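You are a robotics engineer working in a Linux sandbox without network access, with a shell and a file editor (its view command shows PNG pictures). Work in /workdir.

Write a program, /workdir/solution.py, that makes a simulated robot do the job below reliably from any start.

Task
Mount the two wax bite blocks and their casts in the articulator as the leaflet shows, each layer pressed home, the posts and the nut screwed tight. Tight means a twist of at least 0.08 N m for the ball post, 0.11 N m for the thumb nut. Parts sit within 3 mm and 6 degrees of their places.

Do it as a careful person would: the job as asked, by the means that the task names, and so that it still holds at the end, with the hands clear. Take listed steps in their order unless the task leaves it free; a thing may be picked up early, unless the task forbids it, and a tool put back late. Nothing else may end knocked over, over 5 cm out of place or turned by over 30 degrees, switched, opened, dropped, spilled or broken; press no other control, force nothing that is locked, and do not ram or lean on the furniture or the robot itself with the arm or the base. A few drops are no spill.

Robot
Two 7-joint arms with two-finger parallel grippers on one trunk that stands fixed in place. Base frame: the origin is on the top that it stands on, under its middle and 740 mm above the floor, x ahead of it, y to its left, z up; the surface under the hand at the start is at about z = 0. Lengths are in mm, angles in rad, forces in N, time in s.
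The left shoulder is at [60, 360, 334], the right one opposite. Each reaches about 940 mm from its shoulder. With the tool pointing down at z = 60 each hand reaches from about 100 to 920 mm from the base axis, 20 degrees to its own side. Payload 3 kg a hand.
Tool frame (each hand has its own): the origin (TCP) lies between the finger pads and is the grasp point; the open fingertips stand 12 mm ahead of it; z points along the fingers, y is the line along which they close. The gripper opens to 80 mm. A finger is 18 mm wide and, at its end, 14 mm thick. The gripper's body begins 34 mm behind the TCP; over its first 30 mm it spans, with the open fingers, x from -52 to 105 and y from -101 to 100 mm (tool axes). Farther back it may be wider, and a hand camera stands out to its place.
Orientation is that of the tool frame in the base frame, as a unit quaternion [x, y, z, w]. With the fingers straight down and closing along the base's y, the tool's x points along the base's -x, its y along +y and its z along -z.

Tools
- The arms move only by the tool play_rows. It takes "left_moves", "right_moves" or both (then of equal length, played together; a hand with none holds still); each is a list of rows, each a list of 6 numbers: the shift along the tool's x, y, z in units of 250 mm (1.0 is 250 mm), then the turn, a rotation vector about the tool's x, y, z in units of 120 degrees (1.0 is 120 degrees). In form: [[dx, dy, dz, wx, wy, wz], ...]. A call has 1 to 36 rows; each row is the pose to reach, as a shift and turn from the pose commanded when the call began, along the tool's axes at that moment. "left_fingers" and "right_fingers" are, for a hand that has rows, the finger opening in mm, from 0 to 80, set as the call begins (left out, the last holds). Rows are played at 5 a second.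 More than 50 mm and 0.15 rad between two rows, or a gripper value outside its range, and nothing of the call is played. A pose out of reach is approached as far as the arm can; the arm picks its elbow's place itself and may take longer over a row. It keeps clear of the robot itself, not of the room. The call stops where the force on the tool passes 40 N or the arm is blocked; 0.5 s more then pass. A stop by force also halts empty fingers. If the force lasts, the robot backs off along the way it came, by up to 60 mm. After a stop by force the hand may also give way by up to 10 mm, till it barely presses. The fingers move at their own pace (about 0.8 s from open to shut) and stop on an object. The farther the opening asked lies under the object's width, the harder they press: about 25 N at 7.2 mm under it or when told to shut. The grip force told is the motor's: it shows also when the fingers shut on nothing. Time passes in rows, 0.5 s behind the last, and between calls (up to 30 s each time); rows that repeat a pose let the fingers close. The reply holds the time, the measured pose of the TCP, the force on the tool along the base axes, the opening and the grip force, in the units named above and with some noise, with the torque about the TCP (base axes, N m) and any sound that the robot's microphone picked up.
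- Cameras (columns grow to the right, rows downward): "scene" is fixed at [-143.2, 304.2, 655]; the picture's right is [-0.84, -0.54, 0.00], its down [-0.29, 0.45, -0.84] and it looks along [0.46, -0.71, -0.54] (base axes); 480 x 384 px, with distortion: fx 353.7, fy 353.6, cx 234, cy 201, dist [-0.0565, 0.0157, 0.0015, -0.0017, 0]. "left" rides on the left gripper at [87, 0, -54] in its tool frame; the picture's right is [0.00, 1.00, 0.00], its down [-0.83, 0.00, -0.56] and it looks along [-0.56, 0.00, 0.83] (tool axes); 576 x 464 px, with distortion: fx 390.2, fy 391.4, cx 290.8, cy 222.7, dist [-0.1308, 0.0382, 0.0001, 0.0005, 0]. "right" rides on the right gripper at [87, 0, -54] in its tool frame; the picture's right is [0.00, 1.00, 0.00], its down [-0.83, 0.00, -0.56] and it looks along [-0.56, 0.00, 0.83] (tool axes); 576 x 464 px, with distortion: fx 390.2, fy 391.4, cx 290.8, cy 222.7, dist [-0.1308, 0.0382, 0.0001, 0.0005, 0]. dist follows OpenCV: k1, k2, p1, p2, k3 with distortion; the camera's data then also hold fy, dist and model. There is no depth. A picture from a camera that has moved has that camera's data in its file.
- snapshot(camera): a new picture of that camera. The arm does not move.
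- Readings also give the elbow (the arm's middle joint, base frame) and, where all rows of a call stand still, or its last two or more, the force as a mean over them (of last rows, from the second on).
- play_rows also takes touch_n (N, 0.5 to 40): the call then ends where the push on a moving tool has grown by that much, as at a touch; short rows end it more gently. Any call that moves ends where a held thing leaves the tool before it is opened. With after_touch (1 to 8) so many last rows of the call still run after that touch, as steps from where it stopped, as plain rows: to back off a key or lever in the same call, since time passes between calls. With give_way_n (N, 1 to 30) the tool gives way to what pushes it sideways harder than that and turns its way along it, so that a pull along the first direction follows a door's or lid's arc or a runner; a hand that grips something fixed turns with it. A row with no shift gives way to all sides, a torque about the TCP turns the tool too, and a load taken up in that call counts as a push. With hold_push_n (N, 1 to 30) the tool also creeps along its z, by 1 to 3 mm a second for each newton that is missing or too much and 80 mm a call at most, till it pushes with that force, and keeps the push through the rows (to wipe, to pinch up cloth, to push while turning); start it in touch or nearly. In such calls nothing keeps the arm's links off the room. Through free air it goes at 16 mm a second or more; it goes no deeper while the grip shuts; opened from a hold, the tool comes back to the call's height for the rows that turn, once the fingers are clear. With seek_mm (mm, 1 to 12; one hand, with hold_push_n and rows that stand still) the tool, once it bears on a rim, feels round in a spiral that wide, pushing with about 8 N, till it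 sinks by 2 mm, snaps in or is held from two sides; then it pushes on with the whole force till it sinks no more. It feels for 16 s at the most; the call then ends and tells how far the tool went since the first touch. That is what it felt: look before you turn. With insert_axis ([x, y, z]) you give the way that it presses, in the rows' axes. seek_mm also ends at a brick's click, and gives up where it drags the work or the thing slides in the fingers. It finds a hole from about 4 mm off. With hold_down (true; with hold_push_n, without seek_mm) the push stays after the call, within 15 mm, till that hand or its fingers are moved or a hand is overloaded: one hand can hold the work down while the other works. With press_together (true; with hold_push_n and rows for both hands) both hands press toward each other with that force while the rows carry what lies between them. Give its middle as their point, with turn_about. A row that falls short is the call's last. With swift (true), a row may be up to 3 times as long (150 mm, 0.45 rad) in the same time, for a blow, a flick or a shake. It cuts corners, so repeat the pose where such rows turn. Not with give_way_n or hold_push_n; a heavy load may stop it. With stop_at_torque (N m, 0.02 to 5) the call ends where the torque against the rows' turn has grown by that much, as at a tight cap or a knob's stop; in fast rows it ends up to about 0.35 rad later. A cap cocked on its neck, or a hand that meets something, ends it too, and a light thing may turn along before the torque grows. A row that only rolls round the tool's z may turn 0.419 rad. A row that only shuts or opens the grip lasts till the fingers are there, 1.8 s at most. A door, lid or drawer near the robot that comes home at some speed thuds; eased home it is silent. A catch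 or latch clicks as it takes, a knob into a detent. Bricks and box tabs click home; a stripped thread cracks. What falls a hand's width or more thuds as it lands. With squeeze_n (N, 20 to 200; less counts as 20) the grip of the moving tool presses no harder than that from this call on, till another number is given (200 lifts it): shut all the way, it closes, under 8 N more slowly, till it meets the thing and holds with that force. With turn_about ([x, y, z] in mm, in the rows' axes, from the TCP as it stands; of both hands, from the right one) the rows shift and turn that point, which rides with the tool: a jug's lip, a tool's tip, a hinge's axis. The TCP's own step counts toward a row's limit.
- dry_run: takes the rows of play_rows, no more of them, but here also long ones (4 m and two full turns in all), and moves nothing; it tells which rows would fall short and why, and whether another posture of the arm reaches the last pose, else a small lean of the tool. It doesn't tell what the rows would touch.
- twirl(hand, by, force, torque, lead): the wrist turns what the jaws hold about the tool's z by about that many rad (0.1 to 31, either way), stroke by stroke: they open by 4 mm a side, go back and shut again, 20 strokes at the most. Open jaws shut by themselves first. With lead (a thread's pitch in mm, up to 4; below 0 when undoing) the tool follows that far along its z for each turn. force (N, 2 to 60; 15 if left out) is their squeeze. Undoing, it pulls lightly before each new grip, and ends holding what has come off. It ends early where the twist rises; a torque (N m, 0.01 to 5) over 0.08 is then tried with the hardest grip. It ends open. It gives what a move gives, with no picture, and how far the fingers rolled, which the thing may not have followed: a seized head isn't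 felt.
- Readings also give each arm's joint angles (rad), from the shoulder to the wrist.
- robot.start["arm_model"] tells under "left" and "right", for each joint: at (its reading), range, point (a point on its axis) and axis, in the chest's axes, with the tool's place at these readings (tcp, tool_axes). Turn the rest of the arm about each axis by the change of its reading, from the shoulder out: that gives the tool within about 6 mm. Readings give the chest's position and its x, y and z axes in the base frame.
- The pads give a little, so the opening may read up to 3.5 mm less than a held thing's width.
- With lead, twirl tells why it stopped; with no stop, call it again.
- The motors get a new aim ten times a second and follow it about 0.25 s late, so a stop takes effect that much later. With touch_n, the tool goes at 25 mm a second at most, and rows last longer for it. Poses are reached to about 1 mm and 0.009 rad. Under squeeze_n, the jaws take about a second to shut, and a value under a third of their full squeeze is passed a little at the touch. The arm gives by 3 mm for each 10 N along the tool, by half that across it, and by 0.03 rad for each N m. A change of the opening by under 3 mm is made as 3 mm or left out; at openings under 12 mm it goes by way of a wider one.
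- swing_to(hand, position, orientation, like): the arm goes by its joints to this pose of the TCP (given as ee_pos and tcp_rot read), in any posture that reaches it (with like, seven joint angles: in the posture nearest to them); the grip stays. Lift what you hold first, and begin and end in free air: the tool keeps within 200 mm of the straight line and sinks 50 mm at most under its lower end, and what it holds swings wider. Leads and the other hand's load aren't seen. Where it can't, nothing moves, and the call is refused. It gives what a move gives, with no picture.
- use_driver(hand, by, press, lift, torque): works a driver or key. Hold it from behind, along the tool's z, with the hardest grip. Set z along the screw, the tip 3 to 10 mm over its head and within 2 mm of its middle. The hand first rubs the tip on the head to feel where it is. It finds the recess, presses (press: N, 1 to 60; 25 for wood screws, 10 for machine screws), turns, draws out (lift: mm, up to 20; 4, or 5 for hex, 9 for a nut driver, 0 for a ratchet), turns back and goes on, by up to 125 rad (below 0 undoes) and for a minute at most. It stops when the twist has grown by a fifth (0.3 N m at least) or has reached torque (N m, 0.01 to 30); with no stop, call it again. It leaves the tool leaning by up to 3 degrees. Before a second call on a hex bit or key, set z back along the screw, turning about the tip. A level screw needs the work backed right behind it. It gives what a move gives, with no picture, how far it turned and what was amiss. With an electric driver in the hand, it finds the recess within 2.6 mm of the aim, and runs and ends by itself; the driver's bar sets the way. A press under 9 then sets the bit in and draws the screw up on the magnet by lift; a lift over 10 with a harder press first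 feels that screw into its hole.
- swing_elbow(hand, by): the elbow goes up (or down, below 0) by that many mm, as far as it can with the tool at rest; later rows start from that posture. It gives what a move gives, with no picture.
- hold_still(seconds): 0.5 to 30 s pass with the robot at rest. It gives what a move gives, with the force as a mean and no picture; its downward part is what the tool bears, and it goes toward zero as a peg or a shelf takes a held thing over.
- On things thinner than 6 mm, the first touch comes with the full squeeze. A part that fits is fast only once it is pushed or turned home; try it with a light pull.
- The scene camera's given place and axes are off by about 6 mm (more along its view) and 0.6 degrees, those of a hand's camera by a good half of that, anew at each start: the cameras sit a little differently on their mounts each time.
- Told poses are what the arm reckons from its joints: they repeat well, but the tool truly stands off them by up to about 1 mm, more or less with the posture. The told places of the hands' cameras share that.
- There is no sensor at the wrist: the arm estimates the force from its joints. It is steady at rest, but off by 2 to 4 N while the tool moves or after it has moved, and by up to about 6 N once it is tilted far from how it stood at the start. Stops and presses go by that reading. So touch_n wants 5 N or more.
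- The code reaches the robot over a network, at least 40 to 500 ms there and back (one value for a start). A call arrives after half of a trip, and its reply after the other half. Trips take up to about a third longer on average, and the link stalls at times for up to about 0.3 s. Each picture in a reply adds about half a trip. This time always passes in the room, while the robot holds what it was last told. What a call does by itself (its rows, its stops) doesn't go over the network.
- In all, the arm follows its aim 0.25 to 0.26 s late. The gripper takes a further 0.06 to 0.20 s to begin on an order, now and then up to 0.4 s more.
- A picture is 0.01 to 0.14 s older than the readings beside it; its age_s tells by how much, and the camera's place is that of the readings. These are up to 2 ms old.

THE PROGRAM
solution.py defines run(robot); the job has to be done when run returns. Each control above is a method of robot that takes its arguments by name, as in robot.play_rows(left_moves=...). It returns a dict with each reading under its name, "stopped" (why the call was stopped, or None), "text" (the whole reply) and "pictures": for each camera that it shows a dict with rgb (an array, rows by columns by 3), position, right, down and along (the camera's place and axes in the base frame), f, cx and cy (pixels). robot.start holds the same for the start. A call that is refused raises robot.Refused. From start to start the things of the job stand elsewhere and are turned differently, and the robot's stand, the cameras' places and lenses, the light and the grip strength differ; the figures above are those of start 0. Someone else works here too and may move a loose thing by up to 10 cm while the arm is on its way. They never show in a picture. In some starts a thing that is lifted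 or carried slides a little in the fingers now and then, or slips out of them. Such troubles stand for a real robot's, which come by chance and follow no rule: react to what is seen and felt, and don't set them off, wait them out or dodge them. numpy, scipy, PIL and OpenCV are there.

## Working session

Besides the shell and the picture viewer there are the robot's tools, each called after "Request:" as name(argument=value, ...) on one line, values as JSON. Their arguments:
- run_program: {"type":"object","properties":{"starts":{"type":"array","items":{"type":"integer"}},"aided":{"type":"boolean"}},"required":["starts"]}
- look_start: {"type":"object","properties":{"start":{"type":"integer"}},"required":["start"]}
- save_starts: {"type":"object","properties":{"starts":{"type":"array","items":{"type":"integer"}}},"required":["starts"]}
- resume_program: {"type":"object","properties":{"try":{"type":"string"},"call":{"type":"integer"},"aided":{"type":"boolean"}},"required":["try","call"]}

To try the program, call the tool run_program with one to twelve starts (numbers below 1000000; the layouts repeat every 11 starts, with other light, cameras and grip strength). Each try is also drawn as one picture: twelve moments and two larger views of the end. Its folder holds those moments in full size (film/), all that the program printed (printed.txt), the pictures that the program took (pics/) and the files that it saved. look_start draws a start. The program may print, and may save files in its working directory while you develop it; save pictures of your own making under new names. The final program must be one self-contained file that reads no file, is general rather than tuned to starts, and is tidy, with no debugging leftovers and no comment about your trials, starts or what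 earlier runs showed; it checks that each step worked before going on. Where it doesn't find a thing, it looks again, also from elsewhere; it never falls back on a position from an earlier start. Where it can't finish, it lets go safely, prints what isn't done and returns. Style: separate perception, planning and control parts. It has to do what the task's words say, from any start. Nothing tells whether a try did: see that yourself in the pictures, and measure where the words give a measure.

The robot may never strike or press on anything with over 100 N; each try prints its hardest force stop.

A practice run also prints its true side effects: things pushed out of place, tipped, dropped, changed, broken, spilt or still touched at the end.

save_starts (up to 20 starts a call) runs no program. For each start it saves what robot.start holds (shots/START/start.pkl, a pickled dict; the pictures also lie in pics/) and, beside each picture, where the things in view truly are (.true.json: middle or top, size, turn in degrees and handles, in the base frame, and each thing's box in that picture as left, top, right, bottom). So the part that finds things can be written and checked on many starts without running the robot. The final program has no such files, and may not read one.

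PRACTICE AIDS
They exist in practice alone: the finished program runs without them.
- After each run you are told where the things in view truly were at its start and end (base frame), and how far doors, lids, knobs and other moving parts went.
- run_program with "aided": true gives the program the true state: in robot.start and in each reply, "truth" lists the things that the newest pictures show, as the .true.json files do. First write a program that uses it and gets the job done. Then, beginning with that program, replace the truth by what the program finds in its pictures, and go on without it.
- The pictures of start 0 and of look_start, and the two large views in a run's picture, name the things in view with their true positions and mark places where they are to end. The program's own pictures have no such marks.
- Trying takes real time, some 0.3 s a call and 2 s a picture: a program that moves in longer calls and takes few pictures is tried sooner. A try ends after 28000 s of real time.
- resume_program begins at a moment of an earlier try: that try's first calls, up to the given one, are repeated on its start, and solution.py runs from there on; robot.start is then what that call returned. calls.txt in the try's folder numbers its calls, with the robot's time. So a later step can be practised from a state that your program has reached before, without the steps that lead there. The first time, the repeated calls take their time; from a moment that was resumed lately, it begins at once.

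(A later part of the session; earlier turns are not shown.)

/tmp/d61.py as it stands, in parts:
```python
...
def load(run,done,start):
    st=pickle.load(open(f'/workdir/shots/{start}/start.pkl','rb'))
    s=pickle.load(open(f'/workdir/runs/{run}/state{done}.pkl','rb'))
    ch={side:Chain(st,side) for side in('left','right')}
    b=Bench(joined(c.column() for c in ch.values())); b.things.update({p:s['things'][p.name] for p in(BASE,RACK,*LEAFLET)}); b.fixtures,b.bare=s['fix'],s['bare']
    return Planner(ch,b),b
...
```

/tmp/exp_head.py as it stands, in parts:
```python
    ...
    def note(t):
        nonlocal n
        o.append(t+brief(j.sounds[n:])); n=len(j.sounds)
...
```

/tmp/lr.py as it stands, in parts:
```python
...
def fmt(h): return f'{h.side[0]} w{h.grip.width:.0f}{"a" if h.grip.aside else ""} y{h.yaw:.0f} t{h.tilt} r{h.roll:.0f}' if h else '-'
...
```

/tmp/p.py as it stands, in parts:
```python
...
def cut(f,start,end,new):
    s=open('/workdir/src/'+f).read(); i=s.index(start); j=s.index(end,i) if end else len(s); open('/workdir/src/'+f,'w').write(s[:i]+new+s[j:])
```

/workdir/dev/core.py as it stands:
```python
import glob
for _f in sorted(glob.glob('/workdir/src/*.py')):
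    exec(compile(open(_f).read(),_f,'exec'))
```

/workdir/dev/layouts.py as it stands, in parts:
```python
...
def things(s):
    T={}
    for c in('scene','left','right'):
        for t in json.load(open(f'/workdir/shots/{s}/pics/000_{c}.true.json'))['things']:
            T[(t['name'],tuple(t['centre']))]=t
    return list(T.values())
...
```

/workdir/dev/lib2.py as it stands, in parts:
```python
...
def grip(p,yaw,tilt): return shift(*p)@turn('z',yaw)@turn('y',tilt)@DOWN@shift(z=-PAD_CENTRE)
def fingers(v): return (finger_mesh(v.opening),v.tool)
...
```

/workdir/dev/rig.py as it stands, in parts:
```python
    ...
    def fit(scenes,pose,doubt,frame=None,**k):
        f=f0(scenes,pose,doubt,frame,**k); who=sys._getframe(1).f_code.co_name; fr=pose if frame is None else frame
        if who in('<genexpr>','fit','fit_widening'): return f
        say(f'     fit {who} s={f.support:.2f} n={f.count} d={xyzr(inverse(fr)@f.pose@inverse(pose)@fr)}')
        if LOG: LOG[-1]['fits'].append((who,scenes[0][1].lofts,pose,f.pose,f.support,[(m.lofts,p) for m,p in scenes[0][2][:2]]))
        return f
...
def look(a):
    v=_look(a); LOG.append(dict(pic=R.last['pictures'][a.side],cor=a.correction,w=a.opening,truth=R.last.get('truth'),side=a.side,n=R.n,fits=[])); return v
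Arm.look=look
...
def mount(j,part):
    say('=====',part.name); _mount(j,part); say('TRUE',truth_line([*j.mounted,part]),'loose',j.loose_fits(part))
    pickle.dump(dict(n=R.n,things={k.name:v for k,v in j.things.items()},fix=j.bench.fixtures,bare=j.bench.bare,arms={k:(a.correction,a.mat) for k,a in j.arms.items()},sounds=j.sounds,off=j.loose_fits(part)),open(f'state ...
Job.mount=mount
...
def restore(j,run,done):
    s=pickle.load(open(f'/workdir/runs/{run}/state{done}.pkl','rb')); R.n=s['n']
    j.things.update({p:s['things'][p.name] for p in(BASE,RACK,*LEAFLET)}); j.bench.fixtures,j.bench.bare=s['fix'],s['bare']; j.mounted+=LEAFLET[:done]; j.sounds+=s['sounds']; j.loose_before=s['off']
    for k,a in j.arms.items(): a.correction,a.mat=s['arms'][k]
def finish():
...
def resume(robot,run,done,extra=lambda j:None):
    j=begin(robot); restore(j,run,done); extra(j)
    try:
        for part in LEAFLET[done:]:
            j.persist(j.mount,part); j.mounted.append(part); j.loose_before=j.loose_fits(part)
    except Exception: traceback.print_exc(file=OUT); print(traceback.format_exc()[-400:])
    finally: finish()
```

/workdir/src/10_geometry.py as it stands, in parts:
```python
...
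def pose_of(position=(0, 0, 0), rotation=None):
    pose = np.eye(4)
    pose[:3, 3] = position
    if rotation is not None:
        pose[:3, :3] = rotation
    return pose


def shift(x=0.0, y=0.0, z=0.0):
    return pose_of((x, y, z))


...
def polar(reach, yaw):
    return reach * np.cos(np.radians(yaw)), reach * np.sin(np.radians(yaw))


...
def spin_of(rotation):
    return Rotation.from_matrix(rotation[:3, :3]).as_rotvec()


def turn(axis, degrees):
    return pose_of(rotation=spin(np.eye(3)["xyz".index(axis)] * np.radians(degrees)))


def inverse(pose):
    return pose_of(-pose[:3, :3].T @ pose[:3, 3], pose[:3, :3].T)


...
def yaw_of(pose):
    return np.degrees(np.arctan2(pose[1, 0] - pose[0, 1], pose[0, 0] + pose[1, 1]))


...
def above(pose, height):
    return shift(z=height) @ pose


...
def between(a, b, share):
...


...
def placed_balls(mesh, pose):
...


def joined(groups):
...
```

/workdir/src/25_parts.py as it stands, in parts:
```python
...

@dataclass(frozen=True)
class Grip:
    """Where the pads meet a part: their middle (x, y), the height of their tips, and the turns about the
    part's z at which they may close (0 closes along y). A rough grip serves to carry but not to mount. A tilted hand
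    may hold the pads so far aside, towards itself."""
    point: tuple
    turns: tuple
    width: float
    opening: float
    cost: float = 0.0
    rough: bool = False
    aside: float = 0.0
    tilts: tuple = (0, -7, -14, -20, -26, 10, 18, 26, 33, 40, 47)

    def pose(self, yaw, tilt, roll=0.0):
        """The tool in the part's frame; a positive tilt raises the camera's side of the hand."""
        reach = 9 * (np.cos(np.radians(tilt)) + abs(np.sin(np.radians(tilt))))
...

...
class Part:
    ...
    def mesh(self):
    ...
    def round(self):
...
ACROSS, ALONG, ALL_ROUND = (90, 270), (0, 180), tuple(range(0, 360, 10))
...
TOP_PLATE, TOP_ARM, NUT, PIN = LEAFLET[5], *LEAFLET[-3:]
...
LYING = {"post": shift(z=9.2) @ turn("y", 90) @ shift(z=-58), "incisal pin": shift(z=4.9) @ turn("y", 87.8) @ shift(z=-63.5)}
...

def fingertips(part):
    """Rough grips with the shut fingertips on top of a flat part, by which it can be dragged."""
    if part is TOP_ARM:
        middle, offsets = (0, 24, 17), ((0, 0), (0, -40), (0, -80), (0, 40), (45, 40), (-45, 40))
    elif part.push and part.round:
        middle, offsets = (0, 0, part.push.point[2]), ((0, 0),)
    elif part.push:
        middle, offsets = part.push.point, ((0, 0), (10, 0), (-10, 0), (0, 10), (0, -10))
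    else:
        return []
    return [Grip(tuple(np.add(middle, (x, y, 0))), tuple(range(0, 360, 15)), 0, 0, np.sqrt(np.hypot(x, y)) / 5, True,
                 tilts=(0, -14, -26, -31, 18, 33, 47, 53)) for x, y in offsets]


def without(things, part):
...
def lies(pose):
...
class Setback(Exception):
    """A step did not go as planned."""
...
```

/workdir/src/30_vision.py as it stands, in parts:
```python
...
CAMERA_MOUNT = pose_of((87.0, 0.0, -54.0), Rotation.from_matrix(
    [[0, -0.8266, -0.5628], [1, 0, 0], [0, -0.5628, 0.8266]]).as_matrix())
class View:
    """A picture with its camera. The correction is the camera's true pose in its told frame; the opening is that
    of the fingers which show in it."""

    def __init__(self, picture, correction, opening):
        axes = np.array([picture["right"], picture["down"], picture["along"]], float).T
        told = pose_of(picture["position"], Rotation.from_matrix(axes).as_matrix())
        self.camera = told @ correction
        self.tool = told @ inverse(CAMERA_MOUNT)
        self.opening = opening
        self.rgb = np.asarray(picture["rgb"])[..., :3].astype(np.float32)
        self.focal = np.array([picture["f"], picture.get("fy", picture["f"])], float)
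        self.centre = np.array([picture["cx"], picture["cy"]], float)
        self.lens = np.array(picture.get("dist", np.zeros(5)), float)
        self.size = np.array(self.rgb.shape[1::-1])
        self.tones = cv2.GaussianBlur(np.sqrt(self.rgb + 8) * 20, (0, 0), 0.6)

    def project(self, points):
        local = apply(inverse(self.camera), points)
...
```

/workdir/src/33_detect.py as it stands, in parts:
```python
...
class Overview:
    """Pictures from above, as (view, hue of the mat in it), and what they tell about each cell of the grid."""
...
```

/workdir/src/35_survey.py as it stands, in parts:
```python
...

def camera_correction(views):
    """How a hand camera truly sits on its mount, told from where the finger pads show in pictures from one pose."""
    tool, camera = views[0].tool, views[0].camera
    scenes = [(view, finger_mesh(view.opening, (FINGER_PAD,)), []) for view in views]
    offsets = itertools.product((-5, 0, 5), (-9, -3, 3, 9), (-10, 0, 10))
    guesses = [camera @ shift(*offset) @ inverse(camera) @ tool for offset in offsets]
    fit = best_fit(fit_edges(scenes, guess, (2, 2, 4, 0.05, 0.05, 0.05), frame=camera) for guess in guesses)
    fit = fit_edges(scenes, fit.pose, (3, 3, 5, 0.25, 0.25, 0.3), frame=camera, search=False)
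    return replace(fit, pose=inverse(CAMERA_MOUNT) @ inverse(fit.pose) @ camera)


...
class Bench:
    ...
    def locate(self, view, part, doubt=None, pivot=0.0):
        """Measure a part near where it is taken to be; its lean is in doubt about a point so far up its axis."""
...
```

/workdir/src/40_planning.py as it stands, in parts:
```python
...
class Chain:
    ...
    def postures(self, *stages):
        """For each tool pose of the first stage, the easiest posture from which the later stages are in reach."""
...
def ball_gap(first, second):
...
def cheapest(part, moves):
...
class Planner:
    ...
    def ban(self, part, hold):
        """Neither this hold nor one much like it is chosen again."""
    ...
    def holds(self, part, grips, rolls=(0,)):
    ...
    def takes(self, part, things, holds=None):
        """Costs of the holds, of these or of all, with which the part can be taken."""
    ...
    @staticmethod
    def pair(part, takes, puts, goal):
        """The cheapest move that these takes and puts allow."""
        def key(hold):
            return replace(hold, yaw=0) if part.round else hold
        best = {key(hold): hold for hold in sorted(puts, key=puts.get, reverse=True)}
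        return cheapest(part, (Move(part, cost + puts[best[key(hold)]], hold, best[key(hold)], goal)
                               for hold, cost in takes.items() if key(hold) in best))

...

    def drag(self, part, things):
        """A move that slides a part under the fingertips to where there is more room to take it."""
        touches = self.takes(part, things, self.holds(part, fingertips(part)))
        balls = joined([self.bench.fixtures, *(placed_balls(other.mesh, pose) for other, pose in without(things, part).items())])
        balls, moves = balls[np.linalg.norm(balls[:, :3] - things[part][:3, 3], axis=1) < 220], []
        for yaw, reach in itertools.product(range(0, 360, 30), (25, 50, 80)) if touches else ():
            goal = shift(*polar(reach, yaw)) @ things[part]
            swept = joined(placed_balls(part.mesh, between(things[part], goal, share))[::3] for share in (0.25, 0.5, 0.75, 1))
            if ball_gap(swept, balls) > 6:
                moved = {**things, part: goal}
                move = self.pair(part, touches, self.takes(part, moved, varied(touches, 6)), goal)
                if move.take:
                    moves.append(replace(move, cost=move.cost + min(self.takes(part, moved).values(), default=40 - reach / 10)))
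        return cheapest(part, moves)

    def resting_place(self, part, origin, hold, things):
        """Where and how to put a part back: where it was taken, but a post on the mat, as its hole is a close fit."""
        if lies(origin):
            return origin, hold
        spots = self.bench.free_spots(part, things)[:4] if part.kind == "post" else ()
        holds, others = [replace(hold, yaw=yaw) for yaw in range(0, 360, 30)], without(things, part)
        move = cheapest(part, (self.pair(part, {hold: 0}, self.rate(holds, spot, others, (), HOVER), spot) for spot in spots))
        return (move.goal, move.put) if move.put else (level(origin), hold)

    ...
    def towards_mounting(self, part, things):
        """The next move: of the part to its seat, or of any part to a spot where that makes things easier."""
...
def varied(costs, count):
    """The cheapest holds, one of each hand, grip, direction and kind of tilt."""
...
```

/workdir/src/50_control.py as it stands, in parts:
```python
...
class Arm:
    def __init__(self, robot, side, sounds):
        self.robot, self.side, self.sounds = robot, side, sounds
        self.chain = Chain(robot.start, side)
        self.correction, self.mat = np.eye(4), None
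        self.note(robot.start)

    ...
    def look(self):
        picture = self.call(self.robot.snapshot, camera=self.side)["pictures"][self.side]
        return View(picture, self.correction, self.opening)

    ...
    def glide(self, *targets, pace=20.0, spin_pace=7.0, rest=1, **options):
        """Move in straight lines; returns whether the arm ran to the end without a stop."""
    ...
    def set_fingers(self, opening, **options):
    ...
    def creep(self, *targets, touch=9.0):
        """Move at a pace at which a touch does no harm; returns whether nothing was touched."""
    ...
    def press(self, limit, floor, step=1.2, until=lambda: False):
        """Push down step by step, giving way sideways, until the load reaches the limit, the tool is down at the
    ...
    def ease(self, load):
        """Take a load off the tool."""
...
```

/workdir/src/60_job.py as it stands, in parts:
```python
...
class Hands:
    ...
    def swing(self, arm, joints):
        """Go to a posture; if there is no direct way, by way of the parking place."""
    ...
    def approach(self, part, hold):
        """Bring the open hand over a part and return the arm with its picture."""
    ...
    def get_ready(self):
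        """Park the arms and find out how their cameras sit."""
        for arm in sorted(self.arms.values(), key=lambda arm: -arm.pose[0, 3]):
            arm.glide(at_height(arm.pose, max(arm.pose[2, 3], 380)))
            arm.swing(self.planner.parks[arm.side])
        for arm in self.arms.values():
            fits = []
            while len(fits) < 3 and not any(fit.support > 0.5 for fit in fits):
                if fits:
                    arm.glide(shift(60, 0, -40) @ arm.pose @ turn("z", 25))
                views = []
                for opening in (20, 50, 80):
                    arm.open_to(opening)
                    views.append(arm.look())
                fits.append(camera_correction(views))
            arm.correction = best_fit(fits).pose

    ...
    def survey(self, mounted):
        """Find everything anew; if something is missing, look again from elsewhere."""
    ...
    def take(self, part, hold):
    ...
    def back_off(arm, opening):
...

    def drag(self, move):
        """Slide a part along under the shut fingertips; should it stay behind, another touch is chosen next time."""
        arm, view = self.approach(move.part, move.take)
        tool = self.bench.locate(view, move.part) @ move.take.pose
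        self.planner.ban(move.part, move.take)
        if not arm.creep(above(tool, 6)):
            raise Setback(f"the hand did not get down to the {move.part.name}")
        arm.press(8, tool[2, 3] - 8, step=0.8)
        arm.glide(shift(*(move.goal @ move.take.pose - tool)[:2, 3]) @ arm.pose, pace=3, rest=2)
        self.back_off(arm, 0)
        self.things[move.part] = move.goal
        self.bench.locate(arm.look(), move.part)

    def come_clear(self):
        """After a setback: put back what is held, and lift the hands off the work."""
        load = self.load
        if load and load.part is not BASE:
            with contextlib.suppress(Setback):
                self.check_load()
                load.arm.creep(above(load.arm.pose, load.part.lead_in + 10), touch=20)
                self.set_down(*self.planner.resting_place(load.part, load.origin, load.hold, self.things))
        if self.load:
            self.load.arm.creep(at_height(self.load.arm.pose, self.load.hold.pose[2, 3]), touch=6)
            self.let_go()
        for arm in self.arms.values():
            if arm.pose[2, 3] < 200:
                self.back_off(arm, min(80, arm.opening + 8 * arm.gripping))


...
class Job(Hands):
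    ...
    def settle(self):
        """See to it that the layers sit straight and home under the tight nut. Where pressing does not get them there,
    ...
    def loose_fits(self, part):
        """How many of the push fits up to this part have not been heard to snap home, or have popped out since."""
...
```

```bash
cd /workdir; cat > solution.py <<'E'
import sys; sys.path.insert(0,'/workdir/dev')
from core import *
np.set_printoptions(precision=2,suppress=True)
def run(robot):
    a=Arm(robot,'left',[])
    def show():
        r=robot.snapshot(camera='left'); v=View(r['pictures']['left'],np.eye(4),80); m=inverse(a.pose)@v.camera
        print(a.pose[:3,3],m[:3,3],np.degrees(spin_of(inverse(CAMERA_MOUNT)@m)),r.get('left_ee_pos'),r.get('left_tcp_rot'))
    show()
    for p in (shift(-100,50,0)@a.pose@turn('z',60),shift(-200,200,50)@a.pose@turn('z',-70)@turn('y',25),shift(-150,350,0)@a.pose@turn('y',-25)):
        a.glide(p,rest=2); show(); a.set_fingers(50); show()
E
```

```text
(no output)
```

Request:
run_program(starts=[124,0])

```text
start 124: the program ran to its end; ended at 18 s after 13 calls; force stops 0; side effects: none; picture: runs/107_start124/film.png
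truly, at the start (base frame, mm): articulator base middle [302.0, -163.0, 12.0], turned -96.0 degrees; articulator top arm middle [475.0, -162.0, 9.0], turned 0.0 degrees; incisal pin middle [346.0, -383.0, 69.0], turned -81.0 degrees; white-topped mounting plate middle [158.0, -108.0, 13.0], turned -81.0 degrees; horseshoe master cast middle [320.0, -16.0, 14.0], turned -98.0 degrees; horseshoe bite block middle [461.0, -2.0, 10.0], turned -78.0 degrees; palate bite block middle [212.0, -298.0, 10.0], turned -100.0 degrees; keyed master cast middle [343.0, -299.0, 13.0], turned -88.0 degrees; blue-topped mounting plate middle [477.0, -305.0, 19.0], turned -71.0 degrees; ball post middle [241.0, -399.0, 64.0], turned 99.0 degrees; ball post middle [295.0, -390.0, 64.0], turned 99.0 degrees; incisal table middle [138.0, 9.0, 7.0], turned 115.0 degrees; thumb nut middle [430.0, 64.0, 8.0], turned 90.0 degrees; bite leaflet middle [642.0, -160.0, 133.0], turned -90.0 degrees; orange towel middle [251.0, -583.0, 18.0], its own corners [[272.0, -569.0, 3.0], [321.0, -685.0, 12.0], [185.0, -613.0, 6.0], [235.0, -440.0, 3.0]], 34% lying open; post holder middle [295.0, -390.0, 17.0], turned -81.0 degrees
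truly, at the end (base frame, mm): articulator base middle [302.0, -163.0, 12.0], turned -96.0 degrees; articulator top arm middle [475.0, -162.0, 9.0], turned 0.0 degrees; incisal pin middle [346.0, -383.0, 69.0], turned -81.0 degrees; white-topped mounting plate middle [158.0, -108.0, 13.0], turned -81.0 degrees; horseshoe master cast middle [320.0, -16.0, 14.0], turned -98.0 degrees; horseshoe bite block middle [461.0, -2.0, 10.0], turned -78.0 degrees; palate bite block middle [212.0, -298.0, 10.0], turned -100.0 degrees; keyed master cast middle [343.0, -299.0, 13.0], turned -88.0 degrees; blue-topped mounting plate middle [477.0, -305.0, 19.0], turned -71.0 degrees; ball post middle [241.0, -399.0, 64.0], turned 99.0 degrees; ball post middle [295.0, -390.0, 64.0], turned 99.0 degrees; incisal table middle [138.0, 9.0, 7.0], turned 115.0 degrees; thumb nut middle [430.0, 64.0, 8.0], turned 90.0 degrees; flask lid middle [490.0, 270.0, 6.0], turned -90.0 degrees; orange towel middle [251.0, -583.0, 18.0], its own corners [[272.0, -569.0, 3.0], [321.0, -685.0, 12.0], [185.0, -613.0, 6.0], [235.0, -440.0, 3.0]], 34% lying open; flask ring middle [372.0, 255.0, 23.0], turned -93.0 degrees
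[ 623.7 -115.5  259.9] [ 85.    -1.23 -51.1 ] [ 0.12  0.05 -0.03] None None
[523.5 -65.3 259.3] [ 83.67  -0.41 -51.52] [ 0.22  0.03 -0.17] None None
[523.6 -65.3 259.3] [ 83.77  -0.51 -51.19] [ 0.07 -0.   -0.21] None None
[424.3  84.2 310.7] [ 85.99  -0.33 -51.06] [ 0.08  0.11 -0.03] None None
[424.3  84.1 310.7] [ 85.9   -0.5  -51.11] [ 0.09  0.16 -0.16] None None
[473.6 233.8 259.3] [ 84.48  -0.75 -51.31] [ 0.17  0.1  -0.02] None None
[473.6 233.8 259.3] [ 84.48  -0.85 -51.31] [ 0.19  0.11 -0.03] None None

start 0: the program ran to its end; ended at 21 s after 13 calls; force stops 0; side effects: none; picture: runs/107_start0/film.png
truly, at the start (base frame, mm): articulator base middle [262.0, -453.0, 12.0], turned -86.0 degrees; articulator top arm middle [475.0, -462.0, 9.0], turned 0.0 degrees; incisal pin middle [270.0, -672.0, 69.0], turned -90.0 degrees; white-topped mounting plate middle [184.0, -316.0, 13.0], turned -89.0 degrees; horseshoe master cast middle [315.0, -329.0, 14.0], turned -90.0 degrees; horseshoe bite block middle [400.0, -329.0, 10.0], turned -84.0 degrees; palate bite block middle [239.0, -591.0, 10.0], turned -95.0 degrees; keyed master cast middle [336.0, -592.0, 13.0], turned -76.0 degrees; blue-topped mounting plate middle [434.0, -611.0, 19.0], turned -103.0 degrees; ball post middle [163.0, -673.0, 64.0], turned 90.0 degrees; ball post middle [218.0, -672.0, 64.0], turned 90.0 degrees; incisal table middle [155.0, -234.0, 7.0], turned 80.0 degrees; thumb nut middle [301.0, -236.0, 8.0], turned 99.0 degrees; flasking leaflet middle [642.0, 145.0, 133.0], turned -90.0 degrees; flask lid middle [490.0, -30.0, 6.0], turned -90.0 degrees; clamp spring middle [491.0, 90.0, 21.0], turned -90.0 degrees
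truly, at the end (base frame, mm): articulator base middle [262.0, -453.0, 12.0], turned -86.0 degrees; articulator top arm middle [475.0, -462.0, 9.0], turned 0.0 degrees; incisal pin middle [270.0, -672.0, 69.0], turned -90.0 degrees; white-topped mounting plate middle [184.0, -316.0, 13.0], turned -89.0 degrees; horseshoe master cast middle [315.0, -329.0, 14.0], turned -90.0 degrees; horseshoe bite block middle [400.0, -329.0, 10.0], turned -84.0 degrees; palate bite block middle [239.0, -591.0, 10.0], turned -95.0 degrees; keyed master cast middle [336.0, -592.0, 13.0], turned -76.0 degrees; blue-topped mounting plate middle [434.0, -611.0, 19.0], turned -103.0 degrees; ball post middle [163.0, -673.0, 64.0], turned 90.0 degrees; ball post middle [218.0, -672.0, 64.0], turned 90.0 degrees; incisal table middle [155.0, -234.0, 7.0], turned 80.0 degrees; clamp spring middle [491.0, 200.0, 21.0], turned -90.0 degrees; flask lid middle [490.0, 320.0, 6.0], turned -90.0 degrees; thick washer middle [491.0, 145.0, 18.0], turned -90.0 degrees; peg board middle [465.0, 145.0, 10.0], turned -90.0 degrees
[578.2 -58.8 296.4] [ 86.    -0.72 -54.  ] [ 0.09 -0.03  0.01] None None
[478.   -8.8 296.1] [ 85.65   0.36 -53.94] [ 0.09 -0.01 -0.11] None None
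[478.   -8.8 296. ] [ 85.69   0.3  -53.88] [0.05 0.09 0.02] None None
[378.5 141.3 346.3] [ 86.7   -0.69 -53.79] [0.04 0.06 0.01] None None
[378.5 141.2 346.3] [ 86.61  -0.65 -53.83] [0.04 0.06 0.02] None None
[427.7 290.8 296. ] [ 85.74  -0.23 -53.44] [0.08 0.04 0.04] None None
[427.7 290.7 296. ] [ 85.78  -0.42 -53.35] [ 0.09  0.12 -0.05] None None
```

```bash
cd /workdir; cat > solution.py <<'E'
import sys; sys.path.insert(0,'/workdir/dev')
from core import *
np.set_printoptions(precision=2,suppress=True)
def run(robot):
    a=Arm(robot,'left',[])
    def show():
        r=robot.snapshot(camera='left'); v=View(r['pictures']['left'],np.eye(4),80); m=inverse(a.pose)@v.camera
        print(a.pose[:3,3],m[:3,3],np.degrees(spin_of(inverse(CAMERA_MOUNT)@m)),(v.tool-a.pose)[:3,3])
    for p in (shift(400,0,250)@DOWN,shift(400,0,250)@DOWN@turn('z',90),shift(400,0,250)@DOWN@turn('z',-90),shift(300,-160,200)@DOWN@turn('z',-90),shift(300,-160,200)@DOWN@turn('z',90),shift(500,300,350)@DOWN):
        a.swing(a.chain.postures(p)[0][0]); show(); a.note(robot.hold_still(seconds=1)); show()
E
```

```text
(no output)
```

Request:
run_program(starts=[124])

```text
start 124: the program ran to its end; ended at 33 s after 24 calls; force stops 0; side effects: none; picture: runs/108_start124/film.png
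truly, at the start (base frame, mm): articulator base middle [302.0, -163.0, 12.0], turned -96.0 degrees; articulator top arm middle [475.0, -162.0, 9.0], turned 0.0 degrees; incisal pin middle [346.0, -383.0, 69.0], turned -81.0 degrees; white-topped mounting plate middle [158.0, -108.0, 13.0], turned -81.0 degrees; horseshoe master cast middle [320.0, -16.0, 14.0], turned -98.0 degrees; horseshoe bite block middle [461.0, -2.0, 10.0], turned -78.0 degrees; palate bite block middle [212.0, -298.0, 10.0], turned -100.0 degrees; keyed master cast middle [343.0, -299.0, 13.0], turned -88.0 degrees; blue-topped mounting plate middle [477.0, -305.0, 19.0], turned -71.0 degrees; ball post middle [241.0, -399.0, 64.0], turned 99.0 degrees; ball post middle [295.0, -390.0, 64.0], turned 99.0 degrees; incisal table middle [138.0, 9.0, 7.0], turned 115.0 degrees; thumb nut middle [430.0, 64.0, 8.0], turned 90.0 degrees; bite leaflet middle [642.0, -160.0, 133.0], turned -90.0 degrees; orange towel middle [251.0, -583.0, 18.0], its own corners [[272.0, -569.0, 3.0], [321.0, -685.0, 12.0], [185.0, -613.0, 6.0], [235.0, -440.0, 3.0]], 34% lying open; post holder middle [295.0, -390.0, 17.0], turned -81.0 degrees
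truly, at the end (base frame, mm): articulator base middle [302.0, -163.0, 12.0], turned -96.0 degrees; articulator top arm middle [475.0, -162.0, 9.0], turned 0.0 degrees; incisal pin middle [346.0, -383.0, 69.0], turned -81.0 degrees; white-topped mounting plate middle [158.0, -108.0, 13.0], turned -81.0 degrees; horseshoe master cast middle [320.0, -16.0, 14.0], turned -98.0 degrees; horseshoe bite block middle [461.0, -2.0, 10.0], turned -78.0 degrees; palate bite block middle [212.0, -298.0, 10.0], turned -100.0 degrees; keyed master cast middle [343.0, -299.0, 13.0], turned -88.0 degrees; blue-topped mounting plate middle [477.0, -305.0, 19.0], turned -71.0 degrees; ball post middle [241.0, -399.0, 64.0], turned 99.0 degrees; ball post middle [295.0, -390.0, 64.0], turned 99.0 degrees; incisal table middle [138.0, 9.0, 7.0], turned 115.0 degrees; thumb nut middle [430.0, 64.0, 8.0], turned 90.0 degrees; orange towel middle [251.0, -583.0, 18.0], its own corners [[272.0, -569.0, 3.0], [321.0, -685.0, 12.0], [185.0, -613.0, 6.0], [235.0, -440.0, 3.0]], 34% lying open; post holder middle [295.0, -390.0, 17.0], turned -81.0 degrees; flasking leaflet middle [642.0, 445.0, 133.0], turned -90.0 degrees
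[399.5   0.2 250.1] [ 84.3   -0.9  -51.27] [ 0.19  0.09 -0.07] [ 2.53 -0.68 -3.01]
[399.8   0.1 250. ] [ 84.5  -0.9 -51.2] [ 0.1   0.11 -0.07] [ 2.4  -0.66 -2.96]
[400.    0.3 249.6] [ 83.97   0.35 -51.48] [ 0.11 -0.02 -0.15] [ 0.44 -2.92 -2.69]
[400.1   0.5 249.6] [ 83.77   0.27 -51.48] [ 0.11 -0.03 -0.13] [ 0.33 -3.12 -2.69]
[399.9   0.4 249.9] [ 85.71  -0.   -51.07] [-0.11  0.17 -0.11] [-0.72  1.25 -2.77]
[400.    0.4 249.9] [ 85.71  -0.   -51.07] [-0.11  0.2  -0.14] [-0.78  1.23 -2.77]
[ 299.4 -159.9  200.4] [ 85.36  -0.48 -51.34] [ 0.07  0.2  -0.08] [ 0.09  1.58 -2.76]
[ 299.6 -159.7  200.3] [ 85.46  -0.26 -51.44] [ 0.07  0.16 -0.03] [-0.02  1.48 -2.66]
[ 300.2 -160.   199.8] [ 83.77   0.06 -51.38] [ 0.14 -0.1  -0.14] [ 0.01 -3.09 -2.84]
[ 300.1 -160.   199.7] [ 83.77   0.05 -51.38] [ 0.15 -0.08 -0.17] [ 0.05 -3.08 -2.85]
[499.6 300.1 350.3] [ 84.8   -0.93 -51.33] [0.15 0.11 0.  ] [ 2.05 -0.74 -2.89]
[499.7 299.7 350.2] [ 84.8   -0.8  -51.33] [ 0.15  0.07 -0.1 ] [ 2.05 -0.61 -2.91]
```

```bash
cd /workdir; cat /tmp/p.py; cat > /tmp/ed1.py <<'E'
import sys; sys.path.insert(0,'/tmp')
def sub(f,a,b):
    s=open(f).read(); assert s.count(a)==1,(f,a,s.count(a)); open(f,'w').write(s.replace(a,b))
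sub('src/30_vision.py','''    """A picture with its camera. The correction is the camera's true pose in its told frame; the opening is that
    of the fingers which show in it."""

    def __init__(self, picture, correction, opening):
        axes = np.array([picture["right"], picture["down"], picture["along"]], float).T
        told = pose_of(picture["position"], Rotation.from_matrix(axes).as_matrix())
        self.camera = told @ correction
        self.tool = told @ inverse(CAMERA_MOUNT)
        self.opening = opening
''','''    """A picture of a hand camera, with the tool's pose, the camera's pose on the tool and the opening of the fingers."""

    def __init__(self, picture, tool, mount, opening):
        self.tool, self.camera, self.opening = tool, tool @ mount, opening
''')
sub('src/35_survey.py','''def camera_correction(views):
    """How a hand camera truly sits on its mount,''','''def camera_mount(views):
    """How a hand camera truly sits on the tool,''')
sub('src/35_survey.py','inverse(CAMERA_MOUNT) @ inverse(fit.pose) @ camera','inverse(fit.pose) @ camera')
sub('src/50_control.py','self.correction, self.mat = np.eye(4), None','self.mount, self.mat = CAMERA_MOUNT, None')
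sub('src/50_control.py','View(picture, self.correction, self.opening)','View(picture, self.pose, self.mount, self.opening)')
sub('src/60_job.py','fits.append(camera_correction(views))','fits.append(camera_mount(views))')
sub('src/60_job.py','arm.correction = best','arm.mount = best')
sub('dev/rig.py','cor=a.correction,','tool=a.pose,mount=a.mount,')
sub('dev/rig.py','arms={k:(a.correction,a.mat)','arms={k:(inverse(CAMERA_MOUNT)@a.mount,a.mat)')
sub('dev/rig.py',"a.correction,a.mat=s['arms'][k]","a.mount,a.mat=CAMERA_MOUNT@s['arms'][k][0],s['arms'][k][1]")
sub('dev/rig.py',"j.loose_before=j.loose_fits(part)\n","j.loose_before=j.loose_fits(part)\n            if part in (NUT,PIN): j.settle()\n")
E
python3 /tmp/ed1.py; sed -n 12,26p src/35_survey.py; grep -n "Arm(\|\.note(" src/*.py; cat /tmp/d61.py; tail -60 runs/101_start126/trace.txt | cut -c1-200 | head -70
```

```text
import re
def sub(f,a,b,n=1):
    s=open('/workdir/src/'+f).read(); assert s.count(a)>=1,(f,a[:60]); assert n==0 or s.count(a)==n,(f,a[:60],s.count(a)); open('/workdir/src/'+f,'w').write(s.replace(a,b))
def cut(f,start,end,new):
    s=open('/workdir/src/'+f).read(); i=s.index(start); j=s.index(end,i) if end else len(s); open('/workdir/src/'+f,'w').write(s[:i]+new+s[j:])
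def best_fit(fits):
    return max(fits, key=lambda fit: fit.support)


def camera_mount(views):
    """How a hand camera truly sits on the tool, told from where the finger pads show in pictures from one pose."""
    tool, camera = views[0].tool, views[0].camera
    scenes = [(view, finger_mesh(view.opening, (FINGER_PAD,)), []) for view in views]
    offsets = itertools.product((-5, 0, 5), (-9, -3, 3, 9), (-10, 0, 10))
    guesses = [camera @ shift(*offset) @ inverse(camera) @ tool for offset in offsets]
    fit = best_fit(fit_edges(scenes, guess, (2, 2, 4, 0.05, 0.05, 0.05), frame=camera) for guess in guesses)
    fit = fit_edges(scenes, fit.pose, (3, 3, 5, 0.25, 0.25, 0.3), frame=camera, search=False)
    return replace(fit, pose=inverse(fit.pose) @ camera)


src/50_control.py:15:        self.note(robot.start)
src/50_control.py:52:        self.note(self.call(self.robot.play_rows, **options))
src/50_control.py:84:            self.note(self.call(self.robot.swing_to, hand=self.side, position=position.tolist(),
src/50_control.py:141:        self.note(self.call(self.robot.twirl, hand=self.side, by=by, force=squeeze, torque=torque, lead=PITCH))
src/60_job.py:29:        self.arms = {side: Arm(robot, side, self.sounds) for side in ("left", "right")}
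import sys,pickle,os; sys.path.insert(0,'/workdir/dev')
from core import *
def load(run,done,start):
    st=pickle.load(open(f'/workdir/shots/{start}/start.pkl','rb'))
    s=pickle.load(open(f'/workdir/runs/{run}/state{done}.pkl','rb'))
    ch={side:Chain(st,side) for side in('left','right')}
    b=Bench(joined(c.column() for c in ch.values())); b.things.update({p:s['things'][p.name] for p in(BASE,RACK,*LEAFLET)}); b.fixtures,b.bare=s['fix'],s['bare']
    return Planner(ch,b),b
if __name__=='__main__':
    P,b=load('073_start61',10,os.listdir('/workdir/shots')[0]); T=b.things
    for p in T: print(p.name,T[p][:3,3].round(),round(yaw_of(T[p])))
    tk=P.takes(NUT,T); pt=P.puts(NUT,T); print(len(tk),len(pt))
    print(sorted({(h.side,h.tilt) for h in tk})); print(sorted({(h.side,h.tilt) for h in pt}))
[658 1563s]    press over floor 14.8:-0(1) 13.8:1(1) 12.6:-1(1) 11.4:-0(2) 10.3:1(2) 9.4:3(1) 9.4:6(1) 9.4:7(1) 9.3:8(1) 8.9:10(1) 9.4:18(2)
[659 1566s]    ! heard: snap
[661 1568s]      fit locate_group s=0.74 n=1565 d=[-0.2  0.3 -0.1  0.   0.1 -0. ]
[661 1568s]      fit locate s=0.94 n=135 d=[-0.2  0.3 -0.   0.  -0.  -0. ]
[661 1568s] inspect thumb nut [-0.6 -0.6  0.6 -1.   1.4]
[661 1568s] mounted_hold thumb nut . (Grip(point=(0, 0, 14.8), turns=(0, 10, 20, 30, 40, 50, 60, 7) -> l w0 y10 t0 r0
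[664 1577s]      fit locate_group s=0.73 n=1764 d=[ 0.1 -0.2  0.1 -0.   0.1  0.1]
[664 1577s]      fit locate s=0.90 n=134 d=[ 0.4 -0.2 -0.2 -0.5  0.2 -0. ]
[664 1577s] inspect thumb nut [-0.4 -0.6  0.3 -1.1  1.4]
[675 1593s]    ! heard: snap
[675 1593s]    press over floor 15.0:0(1) 13.8:0(0) 12.4:-0(0) 11.4:1(1) 10.6:0(1) 9.8:4(0) 9.8:6(1) 9.8:7(1) 9.7:11(1) 10.2:14(2)
[678 1598s]      fit locate_group s=0.72 n=1789 d=[-0.1  0.1  0.3 -0.1  0.1 -0. ]
[678 1598s]      fit locate s=0.91 n=135 d=[-0.2  0.4  0.3 -0.4 -0.1 -0. ]
[678 1598s] inspect thumb nut [-0.4 -0.3  0.4 -1.1  1.3]
[678 1598s] TRUE  loose 0
[678 1598s] ===== incisal pin
[678 1598s] towards_mounting incisal pin . -> <incisal pin 0.1 l w14 y180 t-7 r0 > l w14 y200 t-7 r0 @[ 239.3 -151.    26.5  -88.5    0. ]>
[678 1598s] take incisal pin l w14 y180 t-7 r0
[682 1617s]      fit locate s=0.92 n=351 d=[-0.2 -0.4 -0.2  0.   0.  -0. ]
[682 1617s]      fit locate s=0.92 n=132 d=[ 0.3  0.6 -0.  -3.3 -0.6 -0. ]
[685 1624s]    grasp w=13.0 f=30.4
[687 1630s]    ! heard: thud | stopped (left hand): the held thing left the tool; the commanded pose is now the measured one
[687 1630s] SETBACK the left arm was stopped on its way
[687 1630s] come_clear
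[687 1630s] SETBACK the incisal pin slipped out of the fingers
[687 1630s] survey (white-topped plate, horseshoe cast, horseshoe bite block, palate bite block, keyed cast, blue-topped plate, first ball post, second ball post, incisal table, top arm, thumb nut)
[701 1650s] ===== incisal pin
[701 1650s] towards_mounting incisal pin . -> <incisal pin inf - > - @None>
[701 1650s] SETBACK there is no room to take the incisal pin and put it on
[701 1650s] come_clear
[701 1650s] survey (white-topped plate, horseshoe cast, horseshoe bite block, palate bite block, keyed cast, blue-topped plate, first ball post, second ball post, incisal table, top arm, thumb nut)
[715 1694s] ===== incisal pin
[715 1694s] towards_mounting incisal pin . -> <incisal pin inf - > - @None>
[715 1694s] SETBACK there is no room to take the incisal pin and put it on
[715 1694s] come_clear
[715 1694s] survey (white-topped plate, horseshoe cast, horseshoe bite block, palate bite block, keyed cast, blue-topped plate, first ball post, second ball post, incisal table, top arm, thumb nut)
[729 1740s] ===== incisal pin
[729 1740s] towards_mounting incisal pin . -> <incisal pin inf - > - @None>
[729 1740s] SETBACK there is no room to take the incisal pin and put it on
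[729 1740s] come_clear
[729 1740s] survey (white-topped plate, horseshoe cast, horseshoe bite block, palate bite block, keyed cast, blue-topped plate, first ball post, second ball post, incisal table, top arm, thumb nut)
[743 1790s] ===== incisal pin
[743 1790s] towards_mounting incisal pin . -> <incisal pin inf - > - @None>
[743 1790s] SETBACK there is no room to take the incisal pin and put it on
[743 1790s] come_clear
[743 1790s] survey (white-topped plate, horseshoe cast, horseshoe bite block, palate bite block, keyed cast, blue-topped plate, first ball post, second ball post, incisal table, top arm, thumb nut)
[757 1836s] ===== incisal pin
[757 1836s] towards_mounting incisal pin . -> <incisal pin inf - > - @None>
[757 1836s] SETBACK there is no room to take the incisal pin and put it on
[757 1836s] come_clear
[757 1836s] survey (white-topped plate, horseshoe cast, horseshoe bite block, palate bite block, keyed cast, blue-topped plate, first ball post, second ball post, incisal table, top arm, thumb nut)
[771 1885s] ===== incisal pin
[771 1885s] towards_mounting incisal pin . -> <incisal pin inf - > - @None>
[771 1885s] SETBACK there is no room to take the incisal pin and put it on
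[771 1885s] come_clear
[771 1885s] survey (white-topped plate, horseshoe cast, horseshoe bite block, palate bite block, keyed cast, blue-topped plate, first ball post, second ball post, incisal table, top arm, thumb nut)
[785 1931s] ===== incisal pin
[785 1931s] towards_mounting incisal pin . -> <incisal pin inf - > - @None>
[785 1931s] SETBACK there is no room to take the incisal pin and put it on
[785 1931s] come_clear
```

```bash
cd /workdir; cat > /tmp/b.py <<'E'
import sys; sys.path.insert(0,'/tmp')
from d61 import *
from PIL import Image
np.set_printoptions(precision=1,suppress=True,linewidth=200)
L=pickle.load(open('runs/101_start126/log.pkl','rb'))
es=[e for e in L if 688<=e['n']<=701]
s=pickle.load(open('runs/101_start126/state11.pkl','rb'))
def view(e):
    p=e['pic']; told=pose_of(p['position'],Rotation.from_matrix(np.array([p['right'],p['down'],p['along']]).T).as_matrix())
    return View(p,told@inverse(CAMERA_MOUNT),CAMERA_MOUNT@e['cor'],e['w'])
P,b=load('101_start126',11,'124')
b.survey(Overview([(view(e),s['arms'][e['side']][1]) for e in es]),list(LEAFLET[:11]))
print(b.things[PIN].round(2),b.things[RACK][:3,3],yaw_of(b.things[RACK]),b.things[BASE][:3,3],yaw_of(b.things[BASE]))
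pickle.dump(dict(things={k.name:v for k,v in b.things.items()},fix=b.fixtures,bare=b.bare),open('runs/101_start126/state99.pkl','wb'))
Image.fromarray(np.hstack([e['pic']['rgb'] for e in es[3:5]])).save('/tmp/a.png')
E
python3 /tmp/b.py; ls runs/101_start126; sed -n 60,102p src/20_models.py; sed -n 1,14p src/40_planning.py;  sed -n 84,128p src/40_planning.py
```

```text
[[  -0.    -0.3   -0.9  273.4]
 [   0.    -0.9    0.3 -252.9]
 [  -1.     0.     0.     3.1]
 [   0.     0.     0.     1. ]] [ 320.8 -380.1   -0.1] 87.50441592734518 [ 306.9 -150.1   -0.6] -88.30787069901622
calls.txt
film
film.png
log.pkl
pics
printed.txt
solution.py
state1.pkl
state10.pkl
state11.pkl
state2.pkl
state3.pkl
state4.pkl
state5.pkl
state6.pkl
state7.pkl
state8.pkl
state9.pkl
state99.pkl
trace.txt
    "incisal table": Mesh(lathe([(14.7, 0), (14.5, 9.5), (16, 9.6), (16, 13)], sides=28)),
    "top arm": Mesh(
        slab(rounded(mirrored([(12, -81), (16, -30), (16, 40), (62, 52), (62, 76)]), 3), 9.2, 17, (0, 60)),
        *[spot(3.4, 17, 0, y) for y in (0, 18, PEG[1])], lathe([(8.8, 0), (8.8, 9.2)], *PEG, 12),
        *[lathe([(10.2, 0), (10.2, 9.2)], x, y, 12) for x, y in STUDS]),
    "thumb nut": Mesh(lathe([(8, 0), (8, 4), (13.1, 4.1), (13.1, 14.8)], sides=24), spot(3.2, 14.8)),
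    "incisal pin": Mesh(lathe([(0.8, 0), (2.9, 5), (2.9, 113), (7, 113.1), (7, 127)], sides=14)),
    "rack": Mesh(block((-22, 22), (-78, 78), (0, 34))),
}


# ----------------------------------------------------------------------------------------------
# The hand, in the tool frame
# ----------------------------------------------------------------------------------------------

DOWN = turn("y", 180)
PAD_CENTRE = 3.0
PALM_BOXES = np.array([
    ((-19, -100, -60), (19, 100, -35)), ((-25, -102, -112), (25, 102, -60)), ((-31, -45, -112), (31, 45, -60)),
    ((-52, -19, -84), (0, 19, -45)), ((-47, -30, -190), (47, 30, -110)), ((-33, -47, -190), (33, 47, -110)),
    ((-38, -93, -162), (38, 0, -112)), ((-6, 0, -127), (6, 104, -110))], float)
CAMERA_BOXES = np.array([
    ((0, -8, -100), (55, 8, -78)), ((55, -8, -90), (80, 8, -66)),
    ((76, -18, -84), (105, 18, -47)), ((100, -18, -76), (114, 18, -58))], float)
HAND_BOXES = np.vstack([PALM_BOXES, CAMERA_BOXES])
FINGER_PAD = ((8.7, 0.1, 9.6, -5.6), (8.5, 0.2, 9.6, 9.7), (5.8, 0.2, 10.2, 11.9))
FINGER_BACK = ((8.8, 9.6, 14.4, -5.8), (8.7, 9.5, 14.3, 8.5), (7.3, 9.8, 14.5, 10.8))
FINGER_SHANK = ((10, 23, 33, -34), (9.2, 8.2, 15.5, -5.9))


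def finger_mesh(opening, pieces=(FINGER_PAD, FINGER_BACK, FINGER_SHANK)):
    return Mesh(*[[[(x, side * (opening / 2 + y), z) for x, y in ((w, inner), (w, outer), (-w, outer), (-w, inner))]
                   for w, inner, outer, z in piece] for piece in pieces for side in (1, -1)])


def finger_boxes(opening):
    one = np.array([((-9, 0, -6), (9, 14.5, 12)), ((-10, 8, -20), (10, 24, -6)), ((-10, 16, -34), (10, 33, -20))])
    one = one + (0, opening / 2, 0)
    return np.vstack([one, np.sort(one * (1, -1, 1), axis=1)])


def gripper_boxes(opening):
    return np.vstack([HAND_BOXES, finger_boxes(opening)])


# ----------------------------------------------------------------------------------------------
# Planning: postures, clearance, routes and the choice of a grip
# ----------------------------------------------------------------------------------------------

TIGHT, ROOMY, HOVER = 3.0, 24.0, 50.0


class Chain:
    """Kinematics of one arm. The methods work on many postures at once."""

    SWIVELS = (0.0, 0.5, -0.5, 1.0, -1.0)

        return joints[best], strain.min(1)

    def column(self):
        """Balls (x, y, z, radius) that fill the room which the robot keeps free round this arm's pedestal."""
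        return np.c_[np.linspace(self.shoulder * (1, 1, 0), self.shoulder, 12), np.full(12, 101)]

    def links(self, joints):
        """Balls that fill the shoulder and upper arm, and balls that fill the forearm and, last, the wrist."""
        tool, (_, shoulder, bend, elbow, _, wrist, hand), axes = (item[0] for item in self.forward(joints))
        upper = np.vstack([np.linspace(shoulder - 60 * axes[1], shoulder + 60 * axes[1], 3), np.linspace(shoulder, bend, 6)])
        lower = np.vstack([np.linspace(elbow, wrist, 7), wrist + 65 * axes[5], hand - 85 * tool[:3, 2], hand - 125 * tool[:3, 2]])
        return np.c_[upper, np.full(len(upper), 60)], np.c_[lower, np.full(len(lower), 50)]

    def bulk(self, joints):
        """Balls that fill the whole arm with its hand, and a margin."""
        hand = apply(self.forward(joints)[0][0], [(0, -70, -70), (0, 70, -70), (70, 0, -70), (0, 0, -25)])
        return joined([*self.links(joints), np.c_[hand, np.full(len(hand), 50)]]) + (0, 0, 0, 20)


def box_gap(boxes, pose, balls):
    """Smallest distance, up to ROOMY, between (low, high) boxes in a frame and (x, y, z, radius) balls."""
    local, reach = apply(inverse(pose), balls[:, :3]), balls[:, 3:] + ROOMY
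    near = ((local > boxes[:, 0].min(0) - reach) & (local < boxes[:, 1].max(0) + reach)).all(1)
    beyond = np.maximum(boxes[:, 0] - local[near, None], local[near, None] - boxes[:, 1])
    gaps = np.linalg.norm(np.maximum(beyond, 0), axis=2) + np.minimum(beyond.max(2), 0)
    return float((gaps - balls[near, 3:]).min(initial=ROOMY))


def ball_gap(first, second):
    return float((cdist(first[:, :3], second[:, :3]) - first[:, 3:] - second[:, 3]).min(initial=np.inf))


def lowest(boxes, pose):
    return float((boxes * pose[2, :3]).min(1).sum(1).min() + pose[2, 3])


def crowding(gap):
    return np.where(gap > TIGHT, 5 * np.maximum(0, 1 - gap / ROOMY) ** 2, np.inf)


class Space:
    """What one arm has to keep clear of. Friends are things whose place is well known and that the fingers may touch."""

    def __init__(self, chain, partner, partner_joints, fixtures, things, friends=()):
        self.chain = chain
```

View /tmp/a.png

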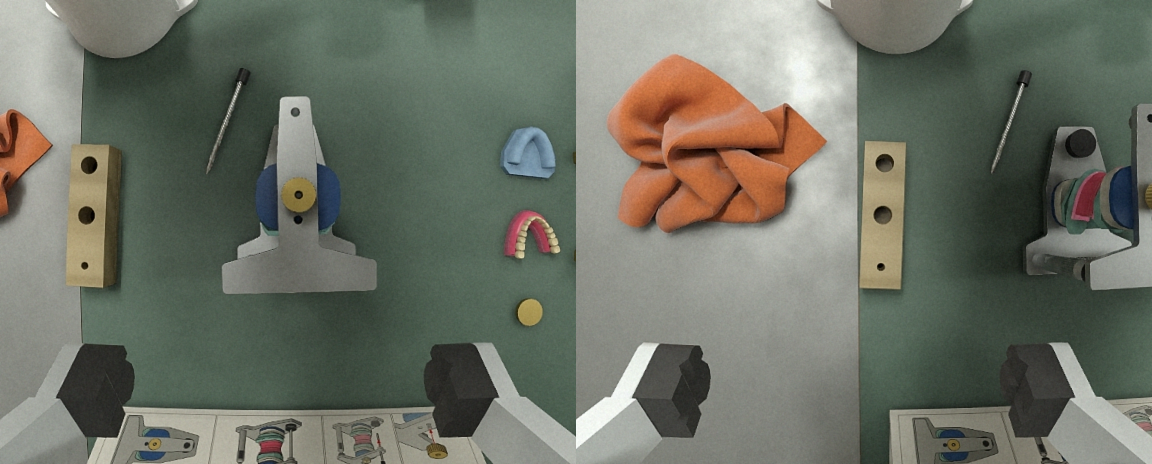

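```bash
cd /workdir; grep -n "def yaw_of" -A6 src/10_geometry.py; cat > /tmp/ed1.py <<'E'
import sys; sys.path.insert(0,'/tmp')
from p import *
sub('25_parts.py','''def fingertips(part):
''','''@dataclass(frozen=True)
class Sweep(Grip):
    """The open fingers stand on the mat beside a fallen rod, which lies along x, to roll it sideways."""
    kind: str = "post"

    def pose(self, yaw, tilt, roll=0.0):
        return inverse(LYING[self.kind]) @ super().pose(yaw, tilt, roll)


def sweeps(part):
    reach = 2 * part.mesh.points[:, 0].max() + 4
    return [Sweep((x, y, 0), ACROSS, 0, 50, kind=part.kind) for x in (-8, 8) for y in (-reach, reach)]


def fingertips(part):
''')
cut('40_planning.py','    def drag(self, part, things):','    def resting_place','''    def drag(self, part, things):
        """A move that slides a part under the fingertips, or rolls it before them, to where there is more room to take it."""
        pose = things[part]
        touches = self.takes(part, things, self.holds(part, sweeps(part) if lies(pose) else fingertips(part)))
        balls = joined([self.bench.fixtures, *(placed_balls(other.mesh, things[other]) for other in without(things, part))])
        balls, moves = balls[np.linalg.norm(balls[:, :3] - pose[:3, 3], axis=1) < 220], []
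        for yaw, reach in itertools.product(range(0, 360, 30), (25, 50, 80)):
            way = polar(reach, yaw_of(pose) + yaw)
            goal = shift(*way) @ pose
            fitting = {hold: cost for hold, cost in touches.items()
                       if not lies(pose) or np.sign(hold.grip.point[1]) * pose[:2, 1] @ way < -0.95 * reach}
            swept = joined(placed_balls(part.mesh, between(pose, goal, share))[::3] for share in (0.25, 0.5, 0.75, 1))
            if fitting and ball_gap(swept, balls) > 6:
                moved = {**things, part: goal}
                move = self.pair(part, fitting, self.takes(part, moved, varied(fitting, 6)), goal, rigidly=True)
                if move.take:
                    moves.append(replace(move, cost=move.cost + min(self.takes(part, moved).values(), default=40 - reach / 10)))
        return cheapest(part, moves)

''')
sub('40_planning.py','def pair(part, takes, puts, goal):\n        """The cheapest move that these takes and puts allow."""','def pair(part, takes, puts, goal, rigidly=False):\n        """The cheapest move that these takes and puts allow; unless rigidly, a round part may turn about its axis."""')
sub('40_planning.py','if part.round else hold\n','if part.round and not rigidly else hold\n')
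cut('60_job.py','    def drag(self, move):','    def come_clear','''    def drag(self, move):
        """Slide a part along under the shut fingertips, or roll it along before the open ones, which then keep just off
        the mat. Should it stay behind, another touch is chosen next time."""
        arm, view = self.approach(move.part, move.take)
        tool = self.bench.locate(view, move.part) @ move.take.pose
        self.planner.ban(move.part, move.take)
        if not arm.creep(above(tool, 25), above(tool, 6)):
            raise Setback(f"the hand did not get down to the {move.part.name}")
        load = arm.press(8, tool[2, 3] - 8, step=0.8)
        if lies(move.goal):
            arm.ease(load)
            arm.glide(above(arm.pose, 1), rest=2)
        arm.glide(shift(*(move.goal @ move.take.pose - tool)[:2, 3]) @ arm.pose, pace=3, rest=2)
        self.back_off(arm, move.take.grip.opening)
        self.things[move.part] = move.goal
        self.bench.locate(arm.look(), move.part)

''')
E
python3 /tmp/ed1.py; cat dev/core.py; cat > /tmp/b2.py <<'E'
import sys,time; sys.path.insert(0,'/tmp')
from lr import *
np.set_printoptions(precision=1,suppress=True,linewidth=200)
P,b=load('101_start126',99,'124'); T=b.things
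for i in range(4):
    t=time.time(); m=P.towards_mounting(PIN,T); print(round(m.cost,1),fmt(m.take),fmt(m.put),m.take and m.take.grip.point,None if m.goal is None else m.goal[:3,3],round(time.time()-t))
    if not m.take or not lies(m.goal): break
    print((T[PIN]@m.take.pose)); T[PIN]=m.goal
E
python3 /tmp/b2.py
```

```text
70:def yaw_of(pose):
71-    return np.degrees(np.arctan2(pose[1, 0] - pose[0, 1], pose[0, 0] + pose[1, 1]))
72-
73-
74-def lean_of(pose):
75-    return np.degrees(np.arccos(np.clip(pose[2, 2], -1, 1)))
76-
import glob
for _f in sorted(glob.glob('/workdir/src/*.py')):
    exec(compile(open(_f).read(),_f,'exec'))
44.0 l w0 y270 t0 r0 l w0 y270 t0 r0 (-8, np.float64(18.17773267940028), 0) [ 282.2 -229.5    3.1] 26
[[  -0.3   -0.9    0.   215. ]
 [  -0.9    0.3   -0.  -250.5]
 [   0.    -0.    -1.    12. ]
 [   0.     0.     0.     1. ]]
inf - - None None 26
```

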